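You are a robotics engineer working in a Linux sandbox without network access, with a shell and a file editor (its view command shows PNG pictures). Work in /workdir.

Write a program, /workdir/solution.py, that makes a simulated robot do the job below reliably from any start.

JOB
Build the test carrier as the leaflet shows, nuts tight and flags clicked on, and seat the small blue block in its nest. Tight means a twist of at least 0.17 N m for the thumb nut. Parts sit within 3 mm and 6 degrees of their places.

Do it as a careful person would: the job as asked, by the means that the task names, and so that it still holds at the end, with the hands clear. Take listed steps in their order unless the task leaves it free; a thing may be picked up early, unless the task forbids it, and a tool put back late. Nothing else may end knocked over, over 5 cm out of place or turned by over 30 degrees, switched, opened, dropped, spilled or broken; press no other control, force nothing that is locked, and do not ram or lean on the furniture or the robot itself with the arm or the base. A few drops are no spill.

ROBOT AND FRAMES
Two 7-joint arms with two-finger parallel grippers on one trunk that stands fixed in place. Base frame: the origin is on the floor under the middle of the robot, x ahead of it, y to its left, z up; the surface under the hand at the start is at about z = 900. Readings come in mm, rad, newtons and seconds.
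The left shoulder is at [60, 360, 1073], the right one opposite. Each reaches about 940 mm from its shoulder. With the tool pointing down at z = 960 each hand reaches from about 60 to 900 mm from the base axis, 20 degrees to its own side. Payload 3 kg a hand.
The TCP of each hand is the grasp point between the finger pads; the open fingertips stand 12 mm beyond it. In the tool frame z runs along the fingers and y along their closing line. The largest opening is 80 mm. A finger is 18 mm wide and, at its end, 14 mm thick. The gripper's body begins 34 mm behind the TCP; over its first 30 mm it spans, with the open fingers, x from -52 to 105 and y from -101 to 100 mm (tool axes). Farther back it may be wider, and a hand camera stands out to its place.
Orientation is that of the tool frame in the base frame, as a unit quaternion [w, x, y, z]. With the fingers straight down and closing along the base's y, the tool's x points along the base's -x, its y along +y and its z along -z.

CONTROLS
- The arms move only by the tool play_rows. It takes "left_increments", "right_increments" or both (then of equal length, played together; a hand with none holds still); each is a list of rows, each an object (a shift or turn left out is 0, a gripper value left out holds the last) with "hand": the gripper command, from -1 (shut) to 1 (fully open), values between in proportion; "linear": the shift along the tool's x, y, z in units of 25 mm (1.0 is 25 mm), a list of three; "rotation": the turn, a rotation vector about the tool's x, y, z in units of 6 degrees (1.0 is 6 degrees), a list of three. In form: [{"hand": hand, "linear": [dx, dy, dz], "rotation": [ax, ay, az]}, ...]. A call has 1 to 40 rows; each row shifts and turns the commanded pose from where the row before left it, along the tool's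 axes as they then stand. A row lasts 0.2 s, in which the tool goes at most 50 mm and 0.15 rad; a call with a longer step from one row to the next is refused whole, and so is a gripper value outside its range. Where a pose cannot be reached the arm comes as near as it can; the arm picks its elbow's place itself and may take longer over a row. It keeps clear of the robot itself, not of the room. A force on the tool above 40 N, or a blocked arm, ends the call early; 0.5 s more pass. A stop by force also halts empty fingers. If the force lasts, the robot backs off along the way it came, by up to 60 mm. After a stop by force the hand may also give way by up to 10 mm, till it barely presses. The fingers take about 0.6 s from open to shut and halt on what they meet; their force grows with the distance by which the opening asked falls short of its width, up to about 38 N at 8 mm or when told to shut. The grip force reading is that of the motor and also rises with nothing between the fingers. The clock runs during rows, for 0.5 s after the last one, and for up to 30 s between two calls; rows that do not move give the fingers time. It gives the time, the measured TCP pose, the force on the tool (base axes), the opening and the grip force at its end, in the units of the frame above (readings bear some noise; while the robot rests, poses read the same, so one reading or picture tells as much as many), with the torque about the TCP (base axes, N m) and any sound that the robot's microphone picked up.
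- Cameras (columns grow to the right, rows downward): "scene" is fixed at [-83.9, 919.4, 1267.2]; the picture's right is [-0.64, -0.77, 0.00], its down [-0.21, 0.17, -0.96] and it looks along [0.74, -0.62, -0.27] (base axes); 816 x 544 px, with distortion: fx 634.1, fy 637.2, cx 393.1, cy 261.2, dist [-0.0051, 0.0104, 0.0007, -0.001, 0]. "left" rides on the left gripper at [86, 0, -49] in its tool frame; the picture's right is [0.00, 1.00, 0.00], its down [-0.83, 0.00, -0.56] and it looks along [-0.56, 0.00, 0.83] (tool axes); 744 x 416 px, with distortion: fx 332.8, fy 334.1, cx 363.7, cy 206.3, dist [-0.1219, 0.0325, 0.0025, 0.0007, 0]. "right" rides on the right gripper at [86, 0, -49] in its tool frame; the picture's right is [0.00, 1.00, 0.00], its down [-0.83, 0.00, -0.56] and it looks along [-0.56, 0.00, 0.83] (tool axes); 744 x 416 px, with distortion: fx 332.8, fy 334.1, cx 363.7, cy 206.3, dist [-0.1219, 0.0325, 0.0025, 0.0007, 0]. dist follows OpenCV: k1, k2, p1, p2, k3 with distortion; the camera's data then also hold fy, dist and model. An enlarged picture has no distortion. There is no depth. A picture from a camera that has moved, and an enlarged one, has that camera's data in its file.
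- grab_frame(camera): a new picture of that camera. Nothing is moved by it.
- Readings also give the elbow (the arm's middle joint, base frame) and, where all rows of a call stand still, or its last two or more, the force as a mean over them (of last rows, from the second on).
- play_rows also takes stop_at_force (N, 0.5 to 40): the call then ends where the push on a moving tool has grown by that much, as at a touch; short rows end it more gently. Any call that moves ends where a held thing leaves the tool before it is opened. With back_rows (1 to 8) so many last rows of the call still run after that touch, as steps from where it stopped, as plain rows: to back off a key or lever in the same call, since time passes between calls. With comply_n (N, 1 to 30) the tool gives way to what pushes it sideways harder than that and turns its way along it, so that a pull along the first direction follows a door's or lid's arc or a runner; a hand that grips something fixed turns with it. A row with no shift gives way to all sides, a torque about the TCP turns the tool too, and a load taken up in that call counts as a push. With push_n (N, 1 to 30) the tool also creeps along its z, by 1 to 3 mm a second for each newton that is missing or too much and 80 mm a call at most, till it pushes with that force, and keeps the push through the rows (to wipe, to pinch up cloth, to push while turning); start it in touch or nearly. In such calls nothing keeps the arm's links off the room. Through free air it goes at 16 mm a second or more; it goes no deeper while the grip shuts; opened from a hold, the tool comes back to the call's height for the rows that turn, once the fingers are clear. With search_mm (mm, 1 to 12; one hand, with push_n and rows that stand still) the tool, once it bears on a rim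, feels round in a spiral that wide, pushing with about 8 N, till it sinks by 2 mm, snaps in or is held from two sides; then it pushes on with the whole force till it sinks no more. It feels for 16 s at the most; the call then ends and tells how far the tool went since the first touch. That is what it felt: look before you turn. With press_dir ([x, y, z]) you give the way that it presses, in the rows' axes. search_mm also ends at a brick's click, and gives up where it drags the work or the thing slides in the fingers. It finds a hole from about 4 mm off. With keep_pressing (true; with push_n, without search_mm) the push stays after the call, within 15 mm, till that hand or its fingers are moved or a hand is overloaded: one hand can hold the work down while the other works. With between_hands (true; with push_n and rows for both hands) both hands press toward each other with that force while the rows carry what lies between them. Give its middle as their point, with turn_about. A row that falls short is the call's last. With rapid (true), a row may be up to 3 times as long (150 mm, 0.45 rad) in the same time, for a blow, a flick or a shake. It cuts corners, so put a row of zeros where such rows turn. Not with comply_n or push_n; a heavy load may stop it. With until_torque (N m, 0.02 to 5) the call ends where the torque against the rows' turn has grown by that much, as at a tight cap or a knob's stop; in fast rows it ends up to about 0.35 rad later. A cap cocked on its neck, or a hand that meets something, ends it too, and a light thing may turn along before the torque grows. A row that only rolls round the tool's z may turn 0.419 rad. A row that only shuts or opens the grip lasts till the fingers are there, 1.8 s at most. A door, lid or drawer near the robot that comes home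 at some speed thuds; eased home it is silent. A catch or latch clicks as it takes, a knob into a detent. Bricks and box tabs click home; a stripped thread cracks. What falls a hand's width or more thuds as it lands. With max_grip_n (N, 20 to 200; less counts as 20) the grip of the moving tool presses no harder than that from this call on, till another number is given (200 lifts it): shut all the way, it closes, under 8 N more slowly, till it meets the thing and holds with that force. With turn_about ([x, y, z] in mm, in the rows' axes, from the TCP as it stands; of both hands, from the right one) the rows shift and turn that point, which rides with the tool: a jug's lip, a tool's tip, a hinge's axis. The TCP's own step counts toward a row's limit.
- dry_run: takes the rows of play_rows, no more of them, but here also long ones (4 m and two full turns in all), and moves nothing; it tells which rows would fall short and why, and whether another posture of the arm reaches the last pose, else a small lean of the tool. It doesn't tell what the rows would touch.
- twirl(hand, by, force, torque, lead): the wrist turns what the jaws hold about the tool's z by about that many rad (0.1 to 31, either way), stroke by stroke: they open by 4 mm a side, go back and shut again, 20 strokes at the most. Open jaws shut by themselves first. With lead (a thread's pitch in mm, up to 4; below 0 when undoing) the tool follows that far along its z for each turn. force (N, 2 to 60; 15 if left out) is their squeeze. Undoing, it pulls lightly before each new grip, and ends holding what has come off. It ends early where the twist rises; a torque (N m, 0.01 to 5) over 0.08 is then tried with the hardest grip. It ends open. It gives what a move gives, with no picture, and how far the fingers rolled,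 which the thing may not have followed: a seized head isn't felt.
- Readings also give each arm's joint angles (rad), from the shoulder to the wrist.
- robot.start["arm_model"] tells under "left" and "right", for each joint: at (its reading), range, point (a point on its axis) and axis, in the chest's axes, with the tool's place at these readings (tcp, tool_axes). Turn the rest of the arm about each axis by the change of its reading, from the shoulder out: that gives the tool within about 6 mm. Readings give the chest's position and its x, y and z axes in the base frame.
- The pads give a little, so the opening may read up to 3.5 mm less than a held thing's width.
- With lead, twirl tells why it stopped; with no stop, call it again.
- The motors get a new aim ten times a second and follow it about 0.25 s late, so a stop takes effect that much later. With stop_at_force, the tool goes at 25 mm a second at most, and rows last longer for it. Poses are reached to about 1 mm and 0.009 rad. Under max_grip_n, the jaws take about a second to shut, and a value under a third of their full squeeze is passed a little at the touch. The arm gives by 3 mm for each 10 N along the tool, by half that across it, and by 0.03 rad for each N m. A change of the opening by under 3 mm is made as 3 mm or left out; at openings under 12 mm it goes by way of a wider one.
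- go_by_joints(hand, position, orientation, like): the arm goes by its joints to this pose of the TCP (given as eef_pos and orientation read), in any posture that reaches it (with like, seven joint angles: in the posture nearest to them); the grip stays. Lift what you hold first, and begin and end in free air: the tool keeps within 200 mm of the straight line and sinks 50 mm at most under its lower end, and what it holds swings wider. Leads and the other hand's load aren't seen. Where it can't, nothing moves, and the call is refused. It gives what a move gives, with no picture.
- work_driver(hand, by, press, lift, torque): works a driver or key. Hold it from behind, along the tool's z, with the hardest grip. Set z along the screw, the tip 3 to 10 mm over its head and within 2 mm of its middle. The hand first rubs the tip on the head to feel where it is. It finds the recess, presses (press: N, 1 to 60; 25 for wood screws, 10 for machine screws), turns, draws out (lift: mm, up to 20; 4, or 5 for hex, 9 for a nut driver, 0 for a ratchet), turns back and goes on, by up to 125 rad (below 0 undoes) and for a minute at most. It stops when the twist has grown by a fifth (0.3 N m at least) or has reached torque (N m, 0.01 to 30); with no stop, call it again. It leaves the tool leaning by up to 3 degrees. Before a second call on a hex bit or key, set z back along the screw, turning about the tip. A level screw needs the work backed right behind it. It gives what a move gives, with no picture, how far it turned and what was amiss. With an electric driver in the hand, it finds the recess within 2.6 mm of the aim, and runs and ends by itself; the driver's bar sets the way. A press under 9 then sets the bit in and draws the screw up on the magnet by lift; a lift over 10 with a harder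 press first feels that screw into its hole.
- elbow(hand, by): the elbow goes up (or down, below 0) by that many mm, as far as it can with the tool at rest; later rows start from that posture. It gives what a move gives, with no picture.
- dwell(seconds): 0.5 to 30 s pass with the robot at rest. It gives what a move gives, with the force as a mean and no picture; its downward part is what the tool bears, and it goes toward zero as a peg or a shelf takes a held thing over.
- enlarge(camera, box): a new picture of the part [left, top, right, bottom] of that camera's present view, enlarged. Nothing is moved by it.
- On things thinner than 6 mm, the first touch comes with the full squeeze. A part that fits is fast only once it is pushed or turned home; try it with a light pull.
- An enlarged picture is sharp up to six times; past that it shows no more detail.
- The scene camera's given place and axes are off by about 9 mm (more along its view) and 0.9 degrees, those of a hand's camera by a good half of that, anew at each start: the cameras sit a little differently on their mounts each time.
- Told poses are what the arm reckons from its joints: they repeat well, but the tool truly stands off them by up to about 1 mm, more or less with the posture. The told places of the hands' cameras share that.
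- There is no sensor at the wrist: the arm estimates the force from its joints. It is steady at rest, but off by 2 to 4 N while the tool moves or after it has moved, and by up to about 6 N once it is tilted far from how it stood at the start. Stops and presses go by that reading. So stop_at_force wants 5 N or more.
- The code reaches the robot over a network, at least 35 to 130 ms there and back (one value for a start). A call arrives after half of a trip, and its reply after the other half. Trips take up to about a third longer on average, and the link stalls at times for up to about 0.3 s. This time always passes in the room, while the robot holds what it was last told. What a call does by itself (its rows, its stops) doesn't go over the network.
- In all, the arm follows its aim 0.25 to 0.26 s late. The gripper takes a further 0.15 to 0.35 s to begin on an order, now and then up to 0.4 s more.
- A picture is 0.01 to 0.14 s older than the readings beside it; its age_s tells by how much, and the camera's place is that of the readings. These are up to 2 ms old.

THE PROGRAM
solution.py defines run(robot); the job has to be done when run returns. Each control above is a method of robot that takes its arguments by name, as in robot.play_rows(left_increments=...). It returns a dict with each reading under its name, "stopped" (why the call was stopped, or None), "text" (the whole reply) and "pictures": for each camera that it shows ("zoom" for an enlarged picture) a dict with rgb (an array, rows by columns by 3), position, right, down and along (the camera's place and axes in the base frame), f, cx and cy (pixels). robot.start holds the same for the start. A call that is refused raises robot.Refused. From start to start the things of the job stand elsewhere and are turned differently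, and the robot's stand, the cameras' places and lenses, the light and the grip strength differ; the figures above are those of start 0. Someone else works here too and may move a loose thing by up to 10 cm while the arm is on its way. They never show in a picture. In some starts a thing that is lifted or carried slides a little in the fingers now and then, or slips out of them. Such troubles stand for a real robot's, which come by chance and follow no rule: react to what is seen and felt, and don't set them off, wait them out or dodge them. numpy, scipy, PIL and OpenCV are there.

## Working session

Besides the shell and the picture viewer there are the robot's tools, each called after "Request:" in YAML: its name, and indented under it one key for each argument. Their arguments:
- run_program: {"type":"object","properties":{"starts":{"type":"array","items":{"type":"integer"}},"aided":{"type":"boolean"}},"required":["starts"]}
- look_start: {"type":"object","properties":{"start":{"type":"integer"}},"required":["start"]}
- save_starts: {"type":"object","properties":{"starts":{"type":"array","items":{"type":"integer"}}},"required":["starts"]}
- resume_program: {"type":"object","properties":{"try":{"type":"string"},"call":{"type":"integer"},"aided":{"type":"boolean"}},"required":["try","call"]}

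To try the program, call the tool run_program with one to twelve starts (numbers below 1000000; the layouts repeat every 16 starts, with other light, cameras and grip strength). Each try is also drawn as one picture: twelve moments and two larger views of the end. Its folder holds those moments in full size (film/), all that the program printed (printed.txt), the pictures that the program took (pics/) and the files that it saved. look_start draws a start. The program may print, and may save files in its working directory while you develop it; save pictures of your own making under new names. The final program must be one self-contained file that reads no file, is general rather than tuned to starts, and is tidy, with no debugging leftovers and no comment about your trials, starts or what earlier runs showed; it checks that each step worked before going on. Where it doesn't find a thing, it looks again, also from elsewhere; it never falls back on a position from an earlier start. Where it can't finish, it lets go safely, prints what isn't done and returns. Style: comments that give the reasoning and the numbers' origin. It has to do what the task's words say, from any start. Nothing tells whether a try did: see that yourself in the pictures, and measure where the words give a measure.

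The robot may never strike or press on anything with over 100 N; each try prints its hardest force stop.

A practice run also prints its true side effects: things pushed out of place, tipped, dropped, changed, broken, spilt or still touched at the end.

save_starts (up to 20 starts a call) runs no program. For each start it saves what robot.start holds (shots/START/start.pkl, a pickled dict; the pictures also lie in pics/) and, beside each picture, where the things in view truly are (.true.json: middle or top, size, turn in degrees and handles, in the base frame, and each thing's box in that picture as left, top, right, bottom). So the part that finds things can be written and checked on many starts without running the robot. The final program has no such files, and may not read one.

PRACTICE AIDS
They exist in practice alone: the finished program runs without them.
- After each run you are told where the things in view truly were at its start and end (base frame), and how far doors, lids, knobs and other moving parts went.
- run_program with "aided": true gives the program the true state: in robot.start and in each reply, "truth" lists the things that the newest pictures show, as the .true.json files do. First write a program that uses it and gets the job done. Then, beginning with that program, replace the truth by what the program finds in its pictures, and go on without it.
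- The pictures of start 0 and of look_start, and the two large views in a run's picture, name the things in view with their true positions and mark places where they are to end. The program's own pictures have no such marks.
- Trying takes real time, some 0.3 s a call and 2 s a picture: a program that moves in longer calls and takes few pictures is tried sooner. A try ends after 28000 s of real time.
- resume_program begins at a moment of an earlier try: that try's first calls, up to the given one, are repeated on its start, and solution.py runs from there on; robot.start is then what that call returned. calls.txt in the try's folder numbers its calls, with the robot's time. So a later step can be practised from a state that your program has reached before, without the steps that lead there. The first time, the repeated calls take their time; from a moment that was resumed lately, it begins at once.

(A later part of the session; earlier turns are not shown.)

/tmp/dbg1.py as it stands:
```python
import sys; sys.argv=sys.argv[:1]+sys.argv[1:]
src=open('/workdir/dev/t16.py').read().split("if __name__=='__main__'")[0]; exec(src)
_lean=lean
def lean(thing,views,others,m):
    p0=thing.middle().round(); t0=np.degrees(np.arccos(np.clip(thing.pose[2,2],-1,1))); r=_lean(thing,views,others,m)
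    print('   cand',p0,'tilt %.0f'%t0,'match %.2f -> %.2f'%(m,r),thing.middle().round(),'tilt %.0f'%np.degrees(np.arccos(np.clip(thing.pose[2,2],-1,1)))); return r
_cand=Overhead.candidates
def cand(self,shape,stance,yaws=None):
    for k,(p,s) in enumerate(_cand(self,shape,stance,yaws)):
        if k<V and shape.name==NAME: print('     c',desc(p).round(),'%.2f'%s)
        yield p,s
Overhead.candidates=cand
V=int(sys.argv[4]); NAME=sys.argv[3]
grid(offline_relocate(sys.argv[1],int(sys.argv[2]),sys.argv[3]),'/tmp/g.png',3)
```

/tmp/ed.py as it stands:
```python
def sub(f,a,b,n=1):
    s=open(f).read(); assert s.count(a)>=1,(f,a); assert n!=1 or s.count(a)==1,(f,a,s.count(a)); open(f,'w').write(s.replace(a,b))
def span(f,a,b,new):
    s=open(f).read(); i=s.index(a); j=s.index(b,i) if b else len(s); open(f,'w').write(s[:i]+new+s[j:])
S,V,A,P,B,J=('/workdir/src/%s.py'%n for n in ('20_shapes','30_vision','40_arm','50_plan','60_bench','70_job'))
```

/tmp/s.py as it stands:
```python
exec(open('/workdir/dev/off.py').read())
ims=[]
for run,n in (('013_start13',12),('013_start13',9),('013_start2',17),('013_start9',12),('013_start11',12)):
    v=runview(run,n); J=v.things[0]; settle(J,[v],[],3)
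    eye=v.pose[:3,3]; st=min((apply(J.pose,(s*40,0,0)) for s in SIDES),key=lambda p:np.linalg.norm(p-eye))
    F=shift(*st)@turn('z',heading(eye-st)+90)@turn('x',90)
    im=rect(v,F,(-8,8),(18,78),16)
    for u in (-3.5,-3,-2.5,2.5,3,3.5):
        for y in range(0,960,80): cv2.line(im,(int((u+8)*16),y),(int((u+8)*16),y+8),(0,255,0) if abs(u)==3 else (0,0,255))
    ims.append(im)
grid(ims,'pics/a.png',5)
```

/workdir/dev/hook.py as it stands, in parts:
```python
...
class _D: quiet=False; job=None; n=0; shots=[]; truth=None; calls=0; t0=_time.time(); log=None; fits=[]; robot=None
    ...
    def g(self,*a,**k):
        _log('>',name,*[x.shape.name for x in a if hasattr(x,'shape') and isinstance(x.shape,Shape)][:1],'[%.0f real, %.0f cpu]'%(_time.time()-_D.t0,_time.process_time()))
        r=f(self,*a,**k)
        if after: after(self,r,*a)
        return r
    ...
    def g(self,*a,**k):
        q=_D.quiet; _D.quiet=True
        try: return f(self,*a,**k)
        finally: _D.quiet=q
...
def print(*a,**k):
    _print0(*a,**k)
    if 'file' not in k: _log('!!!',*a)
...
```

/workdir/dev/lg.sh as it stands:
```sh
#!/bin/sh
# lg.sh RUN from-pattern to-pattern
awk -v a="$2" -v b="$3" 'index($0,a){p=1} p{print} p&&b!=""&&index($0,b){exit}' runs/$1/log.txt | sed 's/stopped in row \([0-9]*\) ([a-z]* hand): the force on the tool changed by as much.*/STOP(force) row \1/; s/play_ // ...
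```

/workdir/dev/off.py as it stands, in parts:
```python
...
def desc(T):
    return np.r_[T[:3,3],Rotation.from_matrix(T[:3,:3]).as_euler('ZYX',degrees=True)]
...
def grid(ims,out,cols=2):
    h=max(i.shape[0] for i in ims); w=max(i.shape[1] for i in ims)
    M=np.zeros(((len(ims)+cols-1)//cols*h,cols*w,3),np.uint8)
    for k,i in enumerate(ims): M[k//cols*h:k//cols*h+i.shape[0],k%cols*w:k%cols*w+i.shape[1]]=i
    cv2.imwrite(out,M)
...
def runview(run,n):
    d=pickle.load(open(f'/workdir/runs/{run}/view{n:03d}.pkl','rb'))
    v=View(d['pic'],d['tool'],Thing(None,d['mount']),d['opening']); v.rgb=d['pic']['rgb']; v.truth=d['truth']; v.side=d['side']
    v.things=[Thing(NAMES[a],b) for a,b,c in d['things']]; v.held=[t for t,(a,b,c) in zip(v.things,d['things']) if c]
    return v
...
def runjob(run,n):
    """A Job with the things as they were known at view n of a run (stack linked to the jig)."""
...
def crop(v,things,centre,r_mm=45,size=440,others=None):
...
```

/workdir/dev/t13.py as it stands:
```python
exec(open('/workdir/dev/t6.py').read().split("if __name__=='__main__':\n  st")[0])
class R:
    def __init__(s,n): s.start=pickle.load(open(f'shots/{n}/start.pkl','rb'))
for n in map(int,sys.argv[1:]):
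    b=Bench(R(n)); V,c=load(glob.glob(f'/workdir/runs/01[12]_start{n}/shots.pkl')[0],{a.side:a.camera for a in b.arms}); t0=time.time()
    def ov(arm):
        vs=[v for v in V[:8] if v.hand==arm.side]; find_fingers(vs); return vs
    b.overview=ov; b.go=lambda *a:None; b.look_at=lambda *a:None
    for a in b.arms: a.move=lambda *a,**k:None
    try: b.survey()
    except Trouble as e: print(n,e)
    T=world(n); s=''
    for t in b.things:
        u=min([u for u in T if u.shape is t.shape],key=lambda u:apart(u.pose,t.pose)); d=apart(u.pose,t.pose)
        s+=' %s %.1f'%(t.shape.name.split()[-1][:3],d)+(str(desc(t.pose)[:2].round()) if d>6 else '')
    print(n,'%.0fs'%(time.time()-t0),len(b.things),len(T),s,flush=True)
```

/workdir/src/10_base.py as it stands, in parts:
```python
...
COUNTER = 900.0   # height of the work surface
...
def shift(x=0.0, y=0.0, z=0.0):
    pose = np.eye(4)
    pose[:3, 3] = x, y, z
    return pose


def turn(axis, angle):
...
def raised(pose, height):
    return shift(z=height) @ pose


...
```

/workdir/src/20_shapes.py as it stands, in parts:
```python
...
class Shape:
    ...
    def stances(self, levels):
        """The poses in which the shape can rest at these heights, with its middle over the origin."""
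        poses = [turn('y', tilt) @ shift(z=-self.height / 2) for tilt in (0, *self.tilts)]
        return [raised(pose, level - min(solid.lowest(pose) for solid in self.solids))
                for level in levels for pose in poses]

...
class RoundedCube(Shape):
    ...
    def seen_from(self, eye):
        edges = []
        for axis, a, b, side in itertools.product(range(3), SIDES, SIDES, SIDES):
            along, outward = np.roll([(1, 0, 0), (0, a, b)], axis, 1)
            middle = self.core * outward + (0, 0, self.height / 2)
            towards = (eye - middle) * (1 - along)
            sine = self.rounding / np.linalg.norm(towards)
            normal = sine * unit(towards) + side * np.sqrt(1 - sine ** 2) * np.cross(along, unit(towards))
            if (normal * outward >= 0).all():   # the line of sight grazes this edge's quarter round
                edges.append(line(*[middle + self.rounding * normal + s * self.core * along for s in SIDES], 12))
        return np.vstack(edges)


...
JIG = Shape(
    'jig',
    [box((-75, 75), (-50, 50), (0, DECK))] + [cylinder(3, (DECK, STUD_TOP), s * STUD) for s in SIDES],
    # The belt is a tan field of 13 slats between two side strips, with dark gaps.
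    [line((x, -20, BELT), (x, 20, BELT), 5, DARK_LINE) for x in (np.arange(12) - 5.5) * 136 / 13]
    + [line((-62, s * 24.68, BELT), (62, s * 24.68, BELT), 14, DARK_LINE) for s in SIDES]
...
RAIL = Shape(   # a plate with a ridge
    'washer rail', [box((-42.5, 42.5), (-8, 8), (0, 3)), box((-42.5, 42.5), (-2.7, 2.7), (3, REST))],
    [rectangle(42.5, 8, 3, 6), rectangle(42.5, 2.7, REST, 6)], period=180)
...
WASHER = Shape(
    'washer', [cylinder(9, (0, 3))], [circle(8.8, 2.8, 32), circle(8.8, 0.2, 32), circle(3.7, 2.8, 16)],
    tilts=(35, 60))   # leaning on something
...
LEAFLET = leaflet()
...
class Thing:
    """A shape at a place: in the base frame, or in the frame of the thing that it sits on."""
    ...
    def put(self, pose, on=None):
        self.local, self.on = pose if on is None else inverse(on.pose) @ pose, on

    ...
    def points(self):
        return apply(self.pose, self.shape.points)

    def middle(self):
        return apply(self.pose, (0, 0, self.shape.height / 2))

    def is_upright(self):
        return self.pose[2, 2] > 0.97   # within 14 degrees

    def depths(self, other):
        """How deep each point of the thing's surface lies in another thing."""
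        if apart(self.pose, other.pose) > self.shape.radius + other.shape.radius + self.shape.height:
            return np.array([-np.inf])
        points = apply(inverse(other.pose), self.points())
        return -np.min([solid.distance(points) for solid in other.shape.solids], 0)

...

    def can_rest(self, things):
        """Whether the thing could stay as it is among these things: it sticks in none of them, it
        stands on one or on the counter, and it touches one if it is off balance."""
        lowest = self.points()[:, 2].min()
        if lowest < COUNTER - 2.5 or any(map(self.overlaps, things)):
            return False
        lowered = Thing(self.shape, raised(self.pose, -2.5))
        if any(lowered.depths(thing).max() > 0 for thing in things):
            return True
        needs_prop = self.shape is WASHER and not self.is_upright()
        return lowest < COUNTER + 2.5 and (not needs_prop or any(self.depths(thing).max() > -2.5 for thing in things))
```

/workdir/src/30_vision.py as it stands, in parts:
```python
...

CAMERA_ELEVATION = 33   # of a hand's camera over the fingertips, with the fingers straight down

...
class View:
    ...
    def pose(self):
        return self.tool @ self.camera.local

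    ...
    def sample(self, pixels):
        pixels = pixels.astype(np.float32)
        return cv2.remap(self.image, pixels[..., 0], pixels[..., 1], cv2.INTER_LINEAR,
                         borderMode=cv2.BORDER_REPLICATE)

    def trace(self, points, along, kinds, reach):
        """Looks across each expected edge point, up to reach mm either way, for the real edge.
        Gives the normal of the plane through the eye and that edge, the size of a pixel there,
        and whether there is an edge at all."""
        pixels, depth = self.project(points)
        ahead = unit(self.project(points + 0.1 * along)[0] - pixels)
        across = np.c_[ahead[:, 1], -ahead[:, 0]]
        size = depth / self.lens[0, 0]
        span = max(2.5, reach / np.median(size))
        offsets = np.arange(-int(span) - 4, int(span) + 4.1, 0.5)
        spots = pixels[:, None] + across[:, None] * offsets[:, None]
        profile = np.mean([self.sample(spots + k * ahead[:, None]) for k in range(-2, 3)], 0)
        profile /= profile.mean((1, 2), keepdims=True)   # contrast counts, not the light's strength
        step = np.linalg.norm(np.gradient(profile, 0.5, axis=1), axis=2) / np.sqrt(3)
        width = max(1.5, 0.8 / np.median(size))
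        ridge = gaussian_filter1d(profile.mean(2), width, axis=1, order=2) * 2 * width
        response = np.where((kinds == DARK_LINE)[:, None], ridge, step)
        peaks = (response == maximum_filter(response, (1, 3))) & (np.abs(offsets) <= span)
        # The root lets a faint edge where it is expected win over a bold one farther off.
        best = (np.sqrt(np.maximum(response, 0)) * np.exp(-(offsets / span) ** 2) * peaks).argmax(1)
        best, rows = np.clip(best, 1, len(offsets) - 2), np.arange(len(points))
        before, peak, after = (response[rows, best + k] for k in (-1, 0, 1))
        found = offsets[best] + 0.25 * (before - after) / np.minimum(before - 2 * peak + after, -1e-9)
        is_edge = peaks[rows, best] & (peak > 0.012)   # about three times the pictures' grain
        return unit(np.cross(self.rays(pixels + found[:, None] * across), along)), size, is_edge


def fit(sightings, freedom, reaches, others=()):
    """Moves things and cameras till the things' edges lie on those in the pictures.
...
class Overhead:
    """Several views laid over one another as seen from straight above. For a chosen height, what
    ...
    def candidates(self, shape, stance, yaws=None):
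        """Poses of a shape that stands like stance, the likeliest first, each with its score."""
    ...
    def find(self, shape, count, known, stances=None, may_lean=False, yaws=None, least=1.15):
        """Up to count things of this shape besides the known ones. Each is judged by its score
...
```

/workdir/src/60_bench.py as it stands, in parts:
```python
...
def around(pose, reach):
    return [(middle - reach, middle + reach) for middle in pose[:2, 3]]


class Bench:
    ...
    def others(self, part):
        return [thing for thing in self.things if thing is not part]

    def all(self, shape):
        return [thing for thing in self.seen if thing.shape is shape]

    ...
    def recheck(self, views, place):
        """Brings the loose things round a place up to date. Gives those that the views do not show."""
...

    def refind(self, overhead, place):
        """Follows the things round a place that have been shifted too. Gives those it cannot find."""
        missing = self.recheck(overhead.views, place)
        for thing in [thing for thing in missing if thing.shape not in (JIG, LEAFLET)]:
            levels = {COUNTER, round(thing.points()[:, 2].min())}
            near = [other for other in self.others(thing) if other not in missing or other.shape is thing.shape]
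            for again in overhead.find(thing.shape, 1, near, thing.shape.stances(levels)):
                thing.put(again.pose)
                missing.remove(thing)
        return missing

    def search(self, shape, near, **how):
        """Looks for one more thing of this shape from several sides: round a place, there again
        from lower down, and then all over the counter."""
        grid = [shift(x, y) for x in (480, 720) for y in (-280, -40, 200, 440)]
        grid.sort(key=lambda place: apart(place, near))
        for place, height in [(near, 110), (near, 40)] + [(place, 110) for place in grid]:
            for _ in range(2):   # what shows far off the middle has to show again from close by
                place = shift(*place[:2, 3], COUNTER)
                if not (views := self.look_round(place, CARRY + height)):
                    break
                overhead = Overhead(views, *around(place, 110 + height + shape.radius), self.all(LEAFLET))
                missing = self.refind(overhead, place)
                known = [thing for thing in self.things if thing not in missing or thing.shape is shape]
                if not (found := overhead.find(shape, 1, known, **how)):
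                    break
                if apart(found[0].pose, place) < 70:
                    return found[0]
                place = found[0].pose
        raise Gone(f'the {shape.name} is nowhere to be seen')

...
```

```bash
cd /workdir; export OMP_NUM_THREADS=1 OPENBLAS_NUM_THREADS=1; python - <<'E'
exec(open('/tmp/ed.py').read())
span(S,"    def can_rest(self, things):",None,'''    def can_rest(self, things):
        """Whether the thing could stay as it is among these things: it sticks in none of them and
        it stands on one or on the counter. A tilted washer needs both the counter and a prop."""
        lowest = self.points()[:, 2].min()
        if lowest < COUNTER - 2.5 or any(map(self.overlaps, things)):
            return False
        is_on_counter = lowest < COUNTER + 2.5
        if self.shape is WASHER and not self.is_upright():
            return is_on_counter and any(self.depths(thing).max() > -2.5 for thing in things)
        lowered = Thing(self.shape, raised(self.pose, -2.5))
        return is_on_counter or any(lowered.depths(thing).max() > 0 for thing in things)
''')
sub(S,"            sine = self.rounding / np.linalg.norm(towards)\n","            sine = self.rounding / max(np.linalg.norm(towards), self.rounding)\n")
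span(B,"    def refind(self","    def search(",'''    def refind(self, overhead, place):
        """Follows the things round a place that have been shifted too. One that does not show
        anywhere is taken to be covered."""
        missing = self.recheck(overhead.views, place)
        for thing in [thing for thing in missing if thing.shape not in (JIG, LEAFLET)]:
            levels = {COUNTER, round(thing.points()[:, 2].min())}
            near = [other for other in self.others(thing) if other not in missing or other.shape is thing.shape]
            for again in overhead.find(thing.shape, 1, near, thing.shape.stances(levels)):
                thing.put(again.pose)
                missing.remove(thing)

''')
sub(B,'''                missing = self.refind(overhead, place)
                known = [thing for thing in self.things if thing not in missing or thing.shape is shape]
                if not (found := overhead.find(shape, 1, known, **how)):
''','''                self.refind(overhead, place)
                if not (found := overhead.find(shape, 1, self.things, **how)):
''')
E
python /tmp/dbg1.py 022_start34 12 washer 0; python /tmp/dbg1.py 022_start56 20 washer 0;python /tmp/dbg1.py 022_start34 84 bracket 0;python /tmp/dbg1.py 022_start57 12 washer 2; 
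```

```text
   cand [474. 139. 902.] tilt 0 match 0.88 -> 0.88 [474. 139. 902.] tilt 0
   cand [500. -25. 909.] tilt 60 match 0.47 -> 1.00 [499. -26. 909.] tilt 72
   cand [412.  63. 902.] tilt 0 match 0.71 -> 0.82 [412.  63. 902.] tilt 16
   cand [632. 112. 914.] tilt 0 match 0.51 -> 0.51 [632. 112. 914.] tilt 0
   cand [446. -53. 926.] tilt 0 match 0.35 -> 0.35 [446. -53. 926.] tilt 0
   cand [467. 282. 906.] tilt 35 match 0.58 -> 0.58 [467. 282. 906.] tilt 35
022_start34 12 washer at [499. -26. 909.] tilt 72 err [  25.4 -164.6    8. ] | true ([474.0, 139.0, 901.0], 180, 76) 5s []
   cand [646. 348. 909.] tilt 60 match 0.71 -> 0.71 [646. 348. 909.] tilt 60
   cand [529. 218. 902.] tilt 0 match 0.66 -> 0.66 [529. 218. 902.] tilt 0
   cand [537.  67. 926.] tilt 0 match 0.43 -> 0.43 [537.  67. 926.] tilt 0
   cand [538.  56. 906.] tilt 35 match 0.51 -> 0.51 [538.  56. 906.] tilt 35
   cand [715. 305. 906.] tilt 35 match 0.58 -> 0.58 [715. 305. 906.] tilt 35
   cand [610. 137. 926.] tilt 0 match 0.59 -> 0.59 [610. 137. 926.] tilt 0
022_start56 20 washer at [646. 348. 909.] tilt 60 err [1866.    22.2  899.5] | true ([-1220.0, 326.0, 9.0], 90, 1736) 5s []
   cand [517. 214. 916.] tilt 0 match 0.87 -> 0.87 [517. 214. 916.] tilt 0
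   cand [568.  27. 926.] tilt 0 match 0.57 -> 0.57 [568.  27. 926.] tilt 0
   cand [575.  64. 926.] tilt 0 match 0.55 -> 0.55 [575.  64. 926.] tilt 0
   cand [474. 335. 916.] tilt 0 match 0.68 -> 0.68 [474. 335. 916.] tilt 0
   cand [518. 213. 906.] tilt 0 match 0.49 -> 0.84 [517. 214. 915.] tilt 5
   cand [321. 345. 902.] tilt 0 match 0.53 -> 0.76 [322. 345. 903.] tilt 8
022_start34 84 bracket at [517. 214. 916.] tilt 0 err [-0.1  0.4  0.5] | true ([517.0, 214.0, 915.0], 0, 3) 10s []
     c [367. 127. 900.   0.   0.   0.] 0.53
     c [173. 229. 900.   0.   0.   0.] 0.40
     c [ 368.  127.  905. -150.   35.    0.] 0.63
     c [186. 224. 905. 150.  35.   0.] 0.44
     c [194. 220. 908. 135.  60.   0.] 0.87
     c [471. -28. 908. -90.  60.  -0.] 0.84
     c [367. 127. 903.   0.   0.   0.] 0.60
     c [303. -79. 903.   0.   0.   0.] 0.38
     c [366. 124. 908.  45.  35.   0.] 0.66
     c [ 575. -164.  908.  -90.   35.    0.] 0.43
     c [196. 220. 911. 135.  60.   0.] 0.87
     c [473. -26. 911. -90.  60.  -0.] 0.85
     c [ 405. -143.  971.    0.    0.    0.] 0.71
     c [ 511. -155.  971.    0.    0.    0.] 0.58
     c [ 405. -140.  976.  105.   35.    0.] 0.67
     c [ 509. -148.  976.   90.   35.    0.] 0.55
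     c [167. -74. 979. -75.  60.   0.] 0.87
     c [248. 200. 979. 135.  60.   0.] 0.84
     c [367. 125. 913.   0.   0.   0.] 0.64
     c [ 575. -163.  913.    0.    0.    0.] 0.44
     c [ 369.  125.  918. -105.   35.    0.] 0.60
     c [ 572. -162.  918.   45.   35.    0.] 0.44
     c [473. -22. 921. -90.  60.  -0.] 0.87
     c [204. 218. 921. 135.  60.   0.] 0.86
     c [369. 125. 924.   0.   0.   0.] 0.47
     c [ 571. -155.  924.    0.    0.    0.] 0.45
     c [196. 218. 929.  60.  35.   0.] 0.47
     c [ 568. -154.  929.   30.   35.    0.] 0.45
     c [212. 214. 932. 135.  60.   0.] 0.87
     c [ 155. -108.  932.  -75.   60.    0.] 0.87
   cand [459. -60. 909.] tilt 60 match 0.75 -> 0.75 [459. -60. 909.] tilt 60
   cand [547. 156. 909.] tilt 60 match 0.54 -> 0.67 [545. 158. 908.] tilt 78
   cand [565. 149. 906.] tilt 35 match 0.67 -> 0.67 [565. 149. 906.] tilt 35
   cand [175. 228. 902.] tilt 0 match 0.64 -> 0.64 [175. 228. 902.] tilt 0
   cand [383.  62. 906.] tilt 35 match 0.57 -> 0.72 [383.  62. 908.] tilt 34
   cand [380.  62. 904.] tilt 0 match 0.59 -> 0.59 [380.  62. 904.] tilt 0
022_start57 12 washer at [545. 158. 908.] tilt 78 err [163.4  96.1   0.3] | true ([382.0, 62.0, 908.0], 59, 6) 5s []
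```

```bash
cd /workdir; export OMP_NUM_THREADS=1 OPENBLAS_NUM_THREADS=1; cat > /tmp/dbg2.py <<'E'
exec(open('/workdir/dev/off.py').read())
ims=[]
for n in (12,13,14,15,16,17):
    v=runview('022_start57',n); ims.append(crop(v,[],(382,62,908),40,400)); print([t for t in v.truth if t['name']=='washer'])
grid(ims,'/tmp/g.png',3)
E
python /tmp/dbg2.py; W=170 dev/lg.sh 022_start57 "DROP washer" "look 18" | head -40
```

```text
[{'name': 'washer', 'centre': [368.0, 125.0, 914.0], 'size': [18.0, 17.0, 3.0], 'yaw': -84.0, 'tilt': 0, 'foot_top_z': [913.0, 916.0]}, {'name': 'washer', 'centre': [382.0, 62.0, 908.0], 'size': [18.0, 17.0, 3.0], 'yaw': -77.0, 'tilt': 59, 'foot_top_z': [899.0, 918.0]}]
[{'name': 'washer', 'centre': [368.0, 125.0, 914.0], 'size': [18.0, 17.0, 3.0], 'yaw': -84.0, 'tilt': 0, 'foot_top_z': [913.0, 916.0]}, {'name': 'washer', 'centre': [382.0, 62.0, 908.0], 'size': [18.0, 17.0, 3.0], 'yaw': -77.0, 'tilt': 59, 'foot_top_z': [899.0, 918.0]}]
[{'name': 'washer', 'centre': [368.0, 125.0, 914.0], 'size': [18.0, 17.0, 3.0], 'yaw': -84.0, 'tilt': 0, 'foot_top_z': [913.0, 916.0]}, {'name': 'washer', 'centre': [382.0, 62.0, 908.0], 'size': [18.0, 17.0, 3.0], 'yaw': -77.0, 'tilt': 59, 'foot_top_z': [899.0, 918.0]}]
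[{'name': 'washer', 'centre': [368.0, 125.0, 914.0], 'size': [18.0, 17.0, 3.0], 'yaw': -84.0, 'tilt': 0, 'foot_top_z': [913.0, 916.0]}, {'name': 'washer', 'centre': [382.0, 62.0, 908.0], 'size': [18.0, 17.0, 3.0], 'yaw': -77.0, 'tilt': 59, 'foot_top_z': [899.0, 918.0]}]
[{'name': 'washer', 'centre': [368.0, 125.0, 914.0], 'size': [18.0, 17.0, 3.0], 'yaw': -84.0, 'tilt': 0, 'foot_top_z': [913.0, 916.0]}, {'name': 'washer', 'centre': [382.0, 62.0, 908.0], 'size': [18.0, 17.0, 3.0], 'yaw': -77.0, 'tilt': 59, 'foot_top_z': [899.0, 918.0]}]
[{'name': 'washer', 'centre': [368.0, 125.0, 914.0], 'size': [18.0, 17.0, 3.0], 'yaw': -84.0, 'tilt': 0, 'foot_top_z': [913.0, 916.0]}, {'name': 'washer', 'centre': [382.0, 62.0, 908.0], 'size': [18.0, 17.0, 3.0], 'yaw': -77.0, 'tilt': 59, 'foot_top_z': [899.0, 918.0]}]
!!! DROP washer h 37 tilt 0 [376.3 64. 950.3 95.7 0.5 -1.6]
 #36 t72 l n1 hand26 [376. 64. 959.4 -11.2 -0. 1.6] F [-0.9, 0.8, -0.2] w 25.7 (1s) 
 #37 t74 l n5 [372.5 72.3 1009.4 -11.7 0.1 0.2] F [-0.6, -0.9, -1.1] w 25.7 (1s) 
!!! Setback: the washer has not come along.
> relocate washer [119 real, 18 cpu]
> search [119 real, 18 cpu]
 #38 t76 l n5 hand80 [381.2 75.4 1109.4 -18.4 19.8 -0.3] F [-0.3, -0.5, -0.2] w 79.7 (1s) 
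 #39 look 12 left
 #40 t79 l n11 hand80 [388.4 66.4 1110.1 -78.2 20.1 0.1] F [0.4, -1.0, -0.3] w 79.7 (2s) 
 #41 look 13 left
 #42 t84 l n22 hand80 [367.1 70.8 1110. 58. 20.4 0.2] F [-0.2, -0.6, 0.2] w 79.7 (3s) 
 #43 look 14 left
 recheck v12 jig 0.9; washer rail 1.2; washer 0.5;
 #44 t87 l n6 hand80 [509.8 7.2 1110.7 53.3 19.8 -0. ] F [-0.1, 1.2, 0.5] w 79.7 (2s) 
 #45 look 15 left
 #46 t90 l n11 hand80 [521. 12.7 1109.5 -8.1 20.1 -0.3] F [-0.6, -0.4, -0.2] w 79.7 (2s) 
 #47 look 16 left
 #48 t93 l n13 hand80 [532.3 2. 1110.4 -82.8 20.1 0.1] F [-1.1, -0.4, 0.3] w 79.7 (3s) 
 #49 look 17 left
 recheck v15 jig 0.7; cup 1.7; bracket 1.7; bracket rest MISSING; puck 1.3; flag 1.5;
 #50 t96 l n6 hand80 [392.5 64.6 1109.6 -78.4 20. 0.1] F [0.3, -1.4, -0.1] w 79.7 (2s) 
 #51 look 18 left
```

View /tmp/g.png

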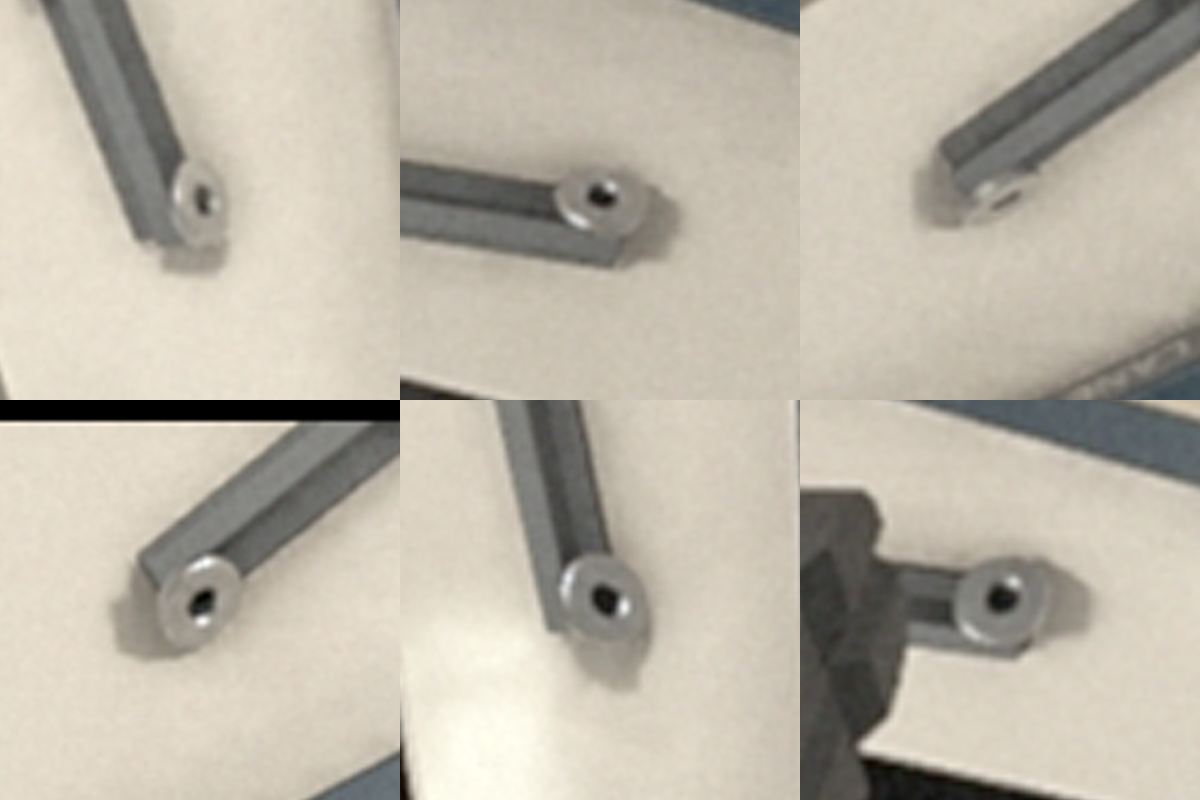

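```bash
cd /workdir; export OMP_NUM_THREADS=1 OPENBLAS_NUM_THREADS=1; cp -r src /tmp/src_023; cat dev/t17.py; python dev/t17.py 0 0 0 0 > /tmp/t17_before.txt 2>&1 &
cd /workdir; export OMP_NUM_THREADS=1 OPENBLAS_NUM_THREADS=1; python dev/t13.py 0 1 2 3 4 5 6 7 8 9 10 11 12 13 14 15 2>&1 | cut -c1-230; wait; tail -30 /tmp/t17_before.txt
```

```text
# in-hand benchmark on the logged holds
exec(open('/workdir/dev/off.py').read())
import re,collections
SX,SZ,SR,SY=map(float,sys.argv[1:5]); R=collections.defaultdict(list); t0=time.time()
NM={'bracket':'belt bracket','puck':'carrier puck','spacer':'spacer','washer':'washer','block':'small block','thumb nut':'thumb nut','flag':'sensor flag'}
for f in sorted(glob.glob('runs/02[12]*/log.txt')):
    run=f.split('/')[1]
    for l in open(f):
        m=re.match(r'\s+hold v(\d+) (\S+)',l)
        if not m: continue
        job,v=runjob(run,int(m[1]))
        if not v.held: continue
        p,=v.held; tr=[t for t in v.truth if t['name']==NM[p.shape.name]]
        if not tr: continue
        m0=job.find_hold(v,p); mid=apply(p.pose,(0,0,p.shape.height/2)); t=min(tr,key=lambda t:np.linalg.norm(mid-t['centre'])); e=mid-t['centre']
        dt=np.degrees(np.arccos(min(1,p.pose[2,2])))-t['tilt']; dy=wrap(heading(p.pose[:,0])-t['yaw'],p.shape.period or 1e-6)
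        if abs(dt)<90: R[p.shape.name].append((m0,np.hypot(*e[:2]),abs(e[2]),abs(dt),abs(dy)))
        if np.linalg.norm(e)>2.6 or m0<.75 or 90>abs(dt)>6: print(run,m[1],p.shape.name,'%.2f'%m0,e.round(1),'dt %.0f (true %d) dy %.1f'%(dt,t['tilt'],dy))
for k,a in R.items(): a=np.array(a); print(k,len(a),'mean',a.mean(0),'max',a.max(0))
print(time.time()-t0)
0 15s 18 18  jig 1.3 lea 1.1 cup 3.2 cup 2.5 mea 1.4 bra 1.8 res 1.8 puc 1.9 blo 2.8 nut 1.1 nut 2.2 fla 1.6 fla 1.7 rai 1.1 was 0.7 was 1.4 spa 1.4 spa 1.0
1 15s 18 18  jig 0.7 lea 0.9 cup 2.4 cup 2.6 mea 1.6 bra 1.2 res 1.2 puc 0.7 blo 2.5 nut 0.7 nut 0.6 fla 1.0 fla 1.5 rai 0.9 was 0.8 was 1.2 spa 0.9 spa 1.0
2 15s 18 18  jig 1.9 lea 1.1 cup 2.7 cup 2.7 mea 2.1 bra 2.1 res 2.1 puc 1.7 blo 2.4 nut 1.9 nut 1.6 fla 1.9 fla 1.7 rai 1.7 was 1.7 was 1.6 spa 2.1 spa 2.1
3 14s 18 18  jig 2.0 lea 2.1 cup 2.7 cup 2.6 mea 1.6 bra 2.2 res 2.2 puc 2.0 blo 2.5 nut 1.5 nut 1.6 fla 2.5 fla 2.2 rai 1.6 was 1.3 was 1.9 spa 2.4 spa 2.4
4 14s 18 18  jig 2.1 lea 2.3 cup 3.5 cup 3.6 mea 2.5 bra 1.9 res 1.9 puc 2.0 blo 1.3 nut 1.3 nut 1.6 fla 1.8 fla 1.3 rai 1.5 was 1.9 was 1.2 spa 2.1 spa 1.4
5 14s 18 18  jig 1.3 lea 0.7 cup 2.1 cup 1.6 mea 1.0 bra 0.9 res 0.9 puc 1.1 blo 1.3 nut 0.9 nut 1.6 fla 0.9 fla 1.5 rai 0.7 was 0.9 was 0.5 spa 0.9 spa 1.5
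6 14s 18 18  jig 1.7 lea 1.0 cup 1.5 cup 1.8 mea 3.3 bra 1.5 res 1.5 puc 1.6 blo 1.7 nut 1.4 nut 1.7 fla 1.4 fla 2.0 rai 1.1 was 1.3 was 1.0 spa 1.6 spa 2.3
7 14s 18 18  jig 0.8 lea 2.5 cup 0.9 cup 0.7 mea 1.6 bra 1.0 res 1.0 puc 0.7 blo 0.8 nut 0.2 nut 0.9 fla 1.1 fla 0.6 rai 0.7 was 0.4 was 1.0 spa 0.5 spa 0.5
8 14s 18 18  jig 0.4 lea 1.9 cup 2.1 cup 2.3 mea 1.0 bra 0.5 res 0.5 puc 0.2 blo 0.3 nut 0.1 nut 0.6 fla 0.0 fla 1.5 rai 0.2 was 0.4 was 0.2 spa 1.0 spa 0.4
9 14s 19 18  jig 1.4 lea 1.2 cup 2.0 cup 2.4 cup 589.0[1040. -400.] mea 1.6 bra 1.0 res 1.0 puc 1.2 blo 1.4 nut 0.3 nut 0.9 fla 1.6 fla 1.1 rai 0.8 was 0.8 was 1.0 spa 0.7 spa 0.5
10 14s 18 18  jig 0.7 lea 1.4 cup 1.1 cup 1.5 mea 0.6 bra 0.5 res 0.5 puc 0.1 blo 0.3 nut 0.4 nut 0.4 fla 0.6 fla 0.4 rai 0.7 was 0.7 was 0.7 spa 0.1 spa 0.3
11 14s 18 18  jig 0.6 lea 2.5 cup 0.5 cup 0.4 mea 0.7 bra 0.2 res 0.2 puc 0.3 blo 0.4 nut 0.3 nut 0.6 fla 0.7 fla 1.1 rai 0.5 was 0.7 was 0.3 spa 0.6 spa 0.4
12 14s 18 18  jig 1.6 lea 1.4 cup 2.2 cup 2.5 mea 1.5 bra 1.8 res 1.8 puc 2.3 blo 1.4 nut 1.7 nut 1.5 fla 1.3 fla 1.5 rai 1.2 was 1.3 was 1.0 spa 0.4 spa 1.5
13 14s 18 18  jig 0.9 lea 1.6 cup 1.1 cup 1.4 mea 2.1 bra 1.3 res 1.3 puc 0.6 blo 2.5 nut 1.5 nut 0.9 fla 0.8 fla 1.3 rai 1.3 was 1.6 was 1.2 spa 0.5 spa 1.7
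14 14s 18 18  jig 1.1 lea 0.9 cup 1.4 cup 1.1 mea 2.0 bra 2.4 res 2.4 puc 1.5 blo 1.1 nut 1.0 nut 1.1 fla 1.2 fla 1.0 rai 1.4 was 1.6 was 1.2 spa 1.6 spa 1.1
15 15s 18 18  jig 1.4 lea 1.7 cup 2.8 cup 3.3 mea 1.1 bra 1.9 res 1.9 puc 1.1 blo 0.3 nut 0.8 nut 1.2 fla 1.5 fla 1.2 rai 1.5 was 1.8 was 1.2 spa 1.1 spa 1.4
021_start38 12 bracket 0.87 [-0.8  0.6 -0.9] dt 9 (true 0) dy 0.2
021_start38 15 bracket 0.79 [ 0.4 -0.1 -2. ] dt -8 (true 10) dy -0.1
021_start39 21 bracket 0.86 [-0.4 -0.  -1.1] dt 8 (true 0) dy -0.3
021_start42 31 spacer 0.74 [-2.  -1.5 -3.2] dt -1 (true 11) dy -0.0
022_start34 78 thumb nut 0.83 [ 1.7  0.2 -0.6] dt 11 (true 73) dy 0.0
022_start37 12 bracket 0.94 [-0.3  0.1 -1.2] dt 8 (true 0) dy -0.2
022_start38 12 bracket 0.77 [-1.  -0.5 -0.1] dt 14 (true 1) dy -0.5
022_start38 13 bracket 0.77 [ 0.2  0.1 -0.1] dt -10 (true 11) dy 0.3
022_start38 15 bracket 0.86 [-0.1  0.5 -1.2] dt -9 (true 10) dy 0.3
022_start39 30 bracket 0.86 [-0.6  0.1  0.1] dt 9 (true 0) dy 0.0
022_start39 127 block 0.88 [-1.5  0.2 -4. ] dt 1 (true 14) dy 1.0
022_start62 32 spacer 0.80 [-2.8 -1.8  2.2] dt 2 (true 0) dy 0.0
022_start62 33 spacer 0.73 [-2.7 -2.   2. ] dt -0 (true 2) dy 0.0
bracket 82 mean [0.95 0.7  0.71 1.55 0.27] max [ 1.    1.92  2.32 13.56  0.79]
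spacer 79 mean [0.96 0.84 0.42 0.91 0.  ] max [1.   3.34 3.18 2.13 0.  ]
puck 78 mean [0.86 0.74 0.47 0.59 0.28] max [0.94 1.72 1.52 1.85 0.69]
washer 65 mean [0.96 0.67 0.34 0.55 0.  ] max [1.   1.99 1.2  4.61 0.  ]
thumb nut 54 mean [0.93 0.65 0.34 0.6  0.  ] max [ 0.99  1.72  1.14 10.86  0.  ]
flag 40 mean [0.98 0.74 0.39 0.58 0.  ] max [1.   1.83 0.86 1.37 0.  ]
block 22 mean [0.98 0.76 0.58 0.82 0.38] max [1.   1.57 3.98 2.27 1.29]
42.94094252586365
```

```bash
cd /workdir; export OMP_NUM_THREADS=1 OPENBLAS_NUM_THREADS=1; python - <<'E'
exec(open('/tmp/ed.py').read())
sub(V,'''        profile = np.mean([self.sample(spots + k * ahead[:, None]) for k in range(-2, 3)], 0)
        profile /= profile.mean((1, 2), keepdims=True)   # contrast counts, not the light's strength
''','''        strip = np.array([self.sample(spots + k * ahead[:, None]) for k in range(-2, 3)])
        strip /= strip.mean((0, 2, 3), keepdims=True)   # contrast counts, not the light's strength
        profile = strip.mean(0)
''')
sub(V,'''        is_edge = peaks[rows, best] & (peak > 0.012)   # about three times the pictures' grain
''','''        lengthwise = np.linalg.norm((strip[3] - strip[1])[rows, best], axis=1) / 2 / np.sqrt(3)
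        # An edge is about three times as strong as the pictures' grain, and runs the right way.
        is_edge = peaks[rows, best] & (peak > 0.012) & (lengthwise < SLANT * peak)
''')
sub(V,"CAMERA_ELEVATION = 33","SLANT = float(__import__('os').environ.get('SL',0.7))\nCAMERA_ELEVATION = 33")
E
for s in 0.7 0.45; do export SL=$s; (python /tmp/dbg1.py 022_start34 12 washer 0; python /tmp/dbg1.py 022_start56 20 washer 0;python /tmp/dbg1.py 022_start57 12 washer 0; python dev/t17.py 0 0 0 0 | tail -22) > /tmp/o_$s.txt 2>&1 & done; wait; cat /tmp/o_0.7.txt /tmp/o_0.45.txt
```

```text
   cand [474. 139. 902.] tilt 0 match 0.86 -> 0.86 [474. 139. 902.] tilt 0
   cand [499. -24. 909.] tilt 60 match 0.39 -> 0.98 [498. -25. 909.] tilt 71
   cand [412.  63. 902.] tilt 0 match 0.65 -> 0.79 [412.  64. 902.] tilt 15
   cand [632. 112. 914.] tilt 0 match 0.45 -> 0.45 [632. 112. 914.] tilt 0
   cand [576. -24. 909.] tilt 60 match 0.00 -> 0.00 [576. -24. 909.] tilt 60
   cand [580.  -8. 909.] tilt 60 match 0.00 -> 0.00 [580.  -8. 909.] tilt 60
022_start34 12 washer at [498. -25. 909.] tilt 71 err [  24.2 -164.4    8. ] | true ([474.0, 139.0, 901.0], 180, 76) 6s []
   cand [646. 348. 909.] tilt 60 match 0.69 -> 0.69 [646. 348. 909.] tilt 60
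   cand [529. 218. 902.] tilt 0 match 0.59 -> 0.59 [529. 218. 902.] tilt 0
   cand [538.  56. 906.] tilt 35 match 0.46 -> 0.46 [538.  56. 906.] tilt 35
   cand [537.  66. 926.] tilt 0 match 0.31 -> 0.31 [537.  66. 926.] tilt 0
   cand [704. 323. 909.] tilt 60 match 0.00 -> 0.00 [704. 323. 909.] tilt 60
   cand [684. 333. 909.] tilt 60 match 0.00 -> 0.00 [684. 333. 909.] tilt 60
022_start56 20 washer at [646. 348. 909.] tilt 60 err [1866.1   22.2  899.5] | true ([-1220.0, 326.0, 9.0], 90, 1736) 5s []
   cand [458. -60. 909.] tilt 60 match 0.74 -> 0.74 [458. -60. 909.] tilt 60
   cand [547. 156. 909.] tilt 60 match 0.51 -> 0.71 [547. 157. 909.] tilt 83
   cand [175. 228. 902.] tilt 0 match 0.55 -> 0.55 [175. 228. 902.] tilt 0
   cand [564. 149. 906.] tilt 35 match 0.48 -> 0.48 [564. 149. 906.] tilt 35
   cand [583. 165. 909.] tilt 60 match 0.00 -> 0.00 [583. 165. 909.] tilt 60
   cand [380.  62. 904.] tilt 0 match 0.46 -> 0.46 [380.  62. 904.] tilt 0
022_start57 12 washer at [547. 157. 909.] tilt 83 err [165.   95.2   1.3] | true ([382.0, 62.0, 908.0], 59, 6) 5s []
021_start47 24 spacer 0.74 [-1.2 -2.1 -0.6] dt 1 (true 2) dy 0.0
022_start33 15 bracket 0.86 [ 0.3  0.3 -2.6] dt 1 (true 1) dy 0.1
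022_start34 78 thumb nut 0.82 [ 0.6 -0.2 -3.5] dt 3 (true 73) dy -0.0
022_start34 81 thumb nut 0.73 [ 0.4 -0.3  0. ] dt 0 (true 0) dy -0.0
022_start37 12 bracket 0.86 [-0.3  0.1 -1.1] dt 8 (true 0) dy -0.2
022_start38 12 bracket 0.86 [-0.  -0.2 -0.7] dt 14 (true 1) dy -0.7
022_start38 13 bracket 0.80 [ 0.8  0.7 -3.1] dt -9 (true 11) dy 0.2
022_start38 15 bracket 0.84 [-0.1  0.4 -1.5] dt -9 (true 10) dy 0.3
022_start39 30 bracket 0.83 [-0.6  0.1 -0. ] dt 8 (true 0) dy 0.0
022_start39 65 washer 0.75 [ 0.6  0.8 -0.7] dt -1 (true 1) dy 0.0
022_start39 127 block 0.83 [-1.5  0.2 -4.1] dt 1 (true 14) dy 0.9
022_start62 32 spacer 0.70 [-2.8 -1.8  2.2] dt 2 (true 0) dy 0.0
022_start62 33 spacer 0.67 [-2.7 -2.   2. ] dt -0 (true 2) dy 0.0
022_start62 44 washer 0.71 [0.3 0.5 0.4] dt 1 (true 1) dy 0.0
bracket 82 mean [0.91 0.72 0.74 1.61 0.28] max [ 1.    1.95  3.11 14.06  0.86]
spacer 79 mean [0.91 0.85 0.42 0.89 0.  ] max [1.   3.37 3.24 2.45 0.  ]
puck 78 mean [0.82 0.73 0.46 0.58 0.29] max [0.9  1.76 1.52 1.84 0.85]
washer 65 mean [0.89 0.67 0.32 0.56 0.  ] max [1.   1.99 1.02 4.18 0.  ]
thumb nut 54 mean [0.84 0.63 0.39 0.43 0.  ] max [0.93 1.44 3.51 2.79 0.  ]
flag 40 mean [0.97 0.74 0.39 0.58 0.  ] max [1.   1.82 0.86 1.37 0.  ]
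block 22 mean [0.95 0.78 0.58 0.82 0.4 ] max [1.   1.56 4.06 2.25 1.26]
81.70473289489746
   cand [474. 139. 902.] tilt 0 match 0.83 -> 0.83 [474. 139. 902.] tilt 0
   cand [496. -23. 909.] tilt 60 match 0.33 -> 0.55 [495. -25. 910.] tilt 71
   cand [412.  62. 902.] tilt 0 match 0.52 -> 0.63 [412.  63. 901.] tilt 14
   cand [632. 112. 914.] tilt 0 match 0.36 -> 0.36 [632. 112. 914.] tilt 0
   cand [576. -24. 909.] tilt 60 match 0.00 -> 0.00 [576. -24. 909.] tilt 60
   cand [580.  -8. 909.] tilt 60 match 0.00 -> 0.00 [580.  -8. 909.] tilt 60
022_start34 12 washer at [474. 139. 902.] tilt 0 err [-0.4 -0.4  0.5] | true ([474.0, 139.0, 901.0], 180, 76) 6s []
   cand [646. 348. 909.] tilt 60 match 0.69 -> 0.69 [646. 348. 909.] tilt 60
   cand [704. 323. 909.] tilt 60 match 0.00 -> 0.00 [704. 323. 909.] tilt 60
   cand [684. 333. 909.] tilt 60 match 0.00 -> 0.00 [684. 333. 909.] tilt 60
   cand [529. 218. 902.] tilt 0 match 0.47 -> 0.47 [529. 218. 902.] tilt 0
   cand [536.  70. 926.] tilt 0 match 0.25 -> 0.25 [536.  70. 926.] tilt 0
   cand [539.  53. 906.] tilt 35 match 0.33 -> 0.33 [539.  53. 906.] tilt 35
022_start56 20 washer at [646. 348. 909.] tilt 60 err [1866.2   22.1  899.5] | true ([-1220.0, 326.0, 9.0], 90, 1736) 5s []
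   cand [458. -60. 909.] tilt 60 match 0.73 -> 0.73 [458. -60. 909.] tilt 60
   cand [547. 156. 909.] tilt 60 match 0.39 -> 0.61 [547. 157. 909.] tilt 84
   cand [174. 228. 902.] tilt 0 match 0.45 -> 0.59 [175. 228. 902.] tilt 10
   cand [564. 149. 906.] tilt 35 match 0.42 -> 0.42 [564. 149. 906.] tilt 35
   cand [583. 165. 909.] tilt 60 match 0.00 -> 0.00 [583. 165. 909.] tilt 60
   cand [560. 149. 914.] tilt 0 match 0.34 -> 0.34 [560. 149. 914.] tilt 0
022_start57 12 washer at [547. 157. 909.] tilt 84 err [165.   95.1   1.1] | true ([382.0, 62.0, 908.0], 59, 6) 5s []
022_start62 32 spacer 0.72 [-2.6 -1.7  2. ] dt 2 (true 0) dy -0.0
022_start62 33 spacer 0.74 [-2.7 -1.8  2. ] dt 0 (true 2) dy 0.0
022_start62 37 puck 0.72 [ 0.6 -0.2 -0.4] dt 1 (true 0) dy 0.4
022_start62 40 puck 0.62 [ 0.8  0.8 -0.2] dt -0 (true 1) dy 0.6
022_start62 44 washer 0.63 [0.3 0.5 0.4] dt 0 (true 1) dy 0.0
022_start62 45 washer 0.69 [ 0.3  0.4 -0.2] dt 1 (true 1) dy -0.0
022_start62 49 washer 0.72 [ 0.4  0.3 -0.3] dt -1 (true 2) dy -0.0
022_start62 54 thumb nut 0.73 [ 0.7  0.4 -0.3] dt 0 (true 0) dy -0.0
022_start62 55 thumb nut 0.72 [-0.2  0.5  0.6] dt 0 (true 0) dy -0.0
022_start62 62 thumb nut 0.73 [0.8 0.7 0.2] dt 0 (true 0) dy -0.0
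022_start63 30 puck 0.75 [ 0.  -1.   0.4] dt -1 (true 4) dy -0.0
022_start63 32 puck 0.74 [ 0.6 -1.1  0. ] dt -2 (true 2) dy -0.4
022_start63 36 washer 0.69 [ 0.4 -0.9  0.4] dt 1 (true 0) dy -0.0
022_start63 56 thumb nut 0.72 [ 0.5 -0.8 -0.2] dt 0 (true 0) dy 0.0
bracket 82 mean [0.87 0.71 0.73 1.6  0.27] max [ 1.    2.    2.66 15.2   0.97]
spacer 79 mean [0.85 0.81 0.4  0.87 0.  ] max [1.   3.25 2.04 2.51 0.  ]
puck 78 mean [0.78 0.73 0.46 0.56 0.31] max [0.9  1.9  1.51 1.75 0.87]
washer 65 mean [0.83 0.67 0.4  0.71 0.  ] max [ 1.    2.    4.72 10.5   0.  ]
thumb nut 54 mean [0.75 0.64 0.4  0.48 0.  ] max [0.88 1.46 3.52 2.79 0.  ]
flag 40 mean [0.94 0.73 0.4  0.57 0.  ] max [1.   1.82 1.38 1.35 0.  ]
block 22 mean [0.93 0.77 0.59 0.82 0.36] max [0.97 1.57 4.1  2.26 1.24]
107.93577742576599
```

```bash
cd /workdir; export OMP_NUM_THREADS=1 OPENBLAS_NUM_THREADS=1; cp /tmp/src_023/30_vision.py src/; cat > /tmp/dbg3.py <<'E'
exec(open('/workdir/dev/off.py').read())
job,v=runjob('022_start57',12); vs=[runview('022_start57',k) for k in (12,13,14)]
rail,=job.all(RAIL); print(desc(rail.pose))
for yaw in range(0,360,45):
  for tilt in (30,55):
    t=Thing(WASHER,shift(382,62,908)@turn('z',yaw)@turn('y',tilt)@shift(z=-1.5)); fr=Thing(None,shift(382,62,908)); t.put(t.pose,fr)
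    m=fit([(w,t) for w in vs],{fr:(3,3,3,10,10,4)},(4,2.5,1.5,1),job.things)
    print(yaw,tilt,'%.2f'%m,t.middle().round(1),t.pose[:3,2].round(2),t.can_rest(job.things),t.points()[:,2].min().round(1),t.depths(rail).max().round(1))
ov=Overhead(vs,*around(shift(382,62),40),[])
for tilt in (0,35,60):
    st=[s for s in WASHER.stances([900])][(0,35,60).index(tilt)]
    print(tilt,[(desc(p).round(),round(s,2)) for p,s in list(ov.candidates(WASHER,st))[:3]])
E
python /tmp/dbg3.py
```

```text
[369.9   98.89 900.    95.72   0.    -0.  ]
0 30 0.63 [381.6  62.  907.9] [0.82 0.12 0.56] True 899.7 0.0
0 55 0.68 [381.8  61.5 906.2] [0.86 0.07 0.5 ] True 897.7 -0.1
45 30 0.66 [383.4  61.5 907.6] [0.52 0.22 0.83] True 901.3 1.4
45 55 0.60 [382.2  61.5 908.7] [0.77 0.29 0.57] True 900.5 -0.2
90 30 0.60 [380.5  62.3 908.4] [-0.07  0.41  0.91] False 903.4 2.7
90 55 0.54 [380.6  62.5 909.9] [0.06 0.84 0.54] True 901.5 2.5
135 30 0.65 [381.2  62.  907.9] [-0.47  0.28  0.83] True 901.7 1.8
135 55 0.60 [382.6  61.4 907.5] [-0.75  0.45  0.48] True 898.9 1.1
180 30 0.62 [381.4  62.  907.5] [-0.53  0.19  0.82] True 901.2 1.9
180 55 0.51 [382.   61.8 908. ] [-0.82  0.18  0.55] True 899.7 1.4
225 30 0.55 [381.5  61.9 907.5] [-0.25 -0.13  0.96] False 903.6 2.7
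225 55 0.52 [382.5  61.9 908.5] [-0.66 -0.64  0.39] True 899.6 1.1
270 30 0.61 [380.5  62.7 908.6] [ 0.14 -0.39  0.91] False 903.5 2.6
270 55 0.49 [380.7  62.8 908.8] [-0.04 -0.81  0.59] True 900.7 2.1
315 30 0.56 [381.3  61.9 907.4] [ 0.7  -0.14  0.69] True 899.9 1.3
315 55 0.60 [381.3  62.6 907.8] [ 0.78 -0.43  0.46] True 899.1 0.9
0 [(array([382.,  62., 900.,   0.,   0.,   0.]), np.float64(0.31))]
35 [(array([381.,  62., 905., -15.,  35.,  -0.]), np.float64(0.38))]
60 [(array([371.,  94., 908.,   0.,  60.,   0.]), np.float64(0.77)), (array([371.,  82., 908., 180.,  60.,   0.]), np.float64(0.77)), (array([381.,  62., 908.,   0.,  60.,   0.]), np.float64(0.65))]
```

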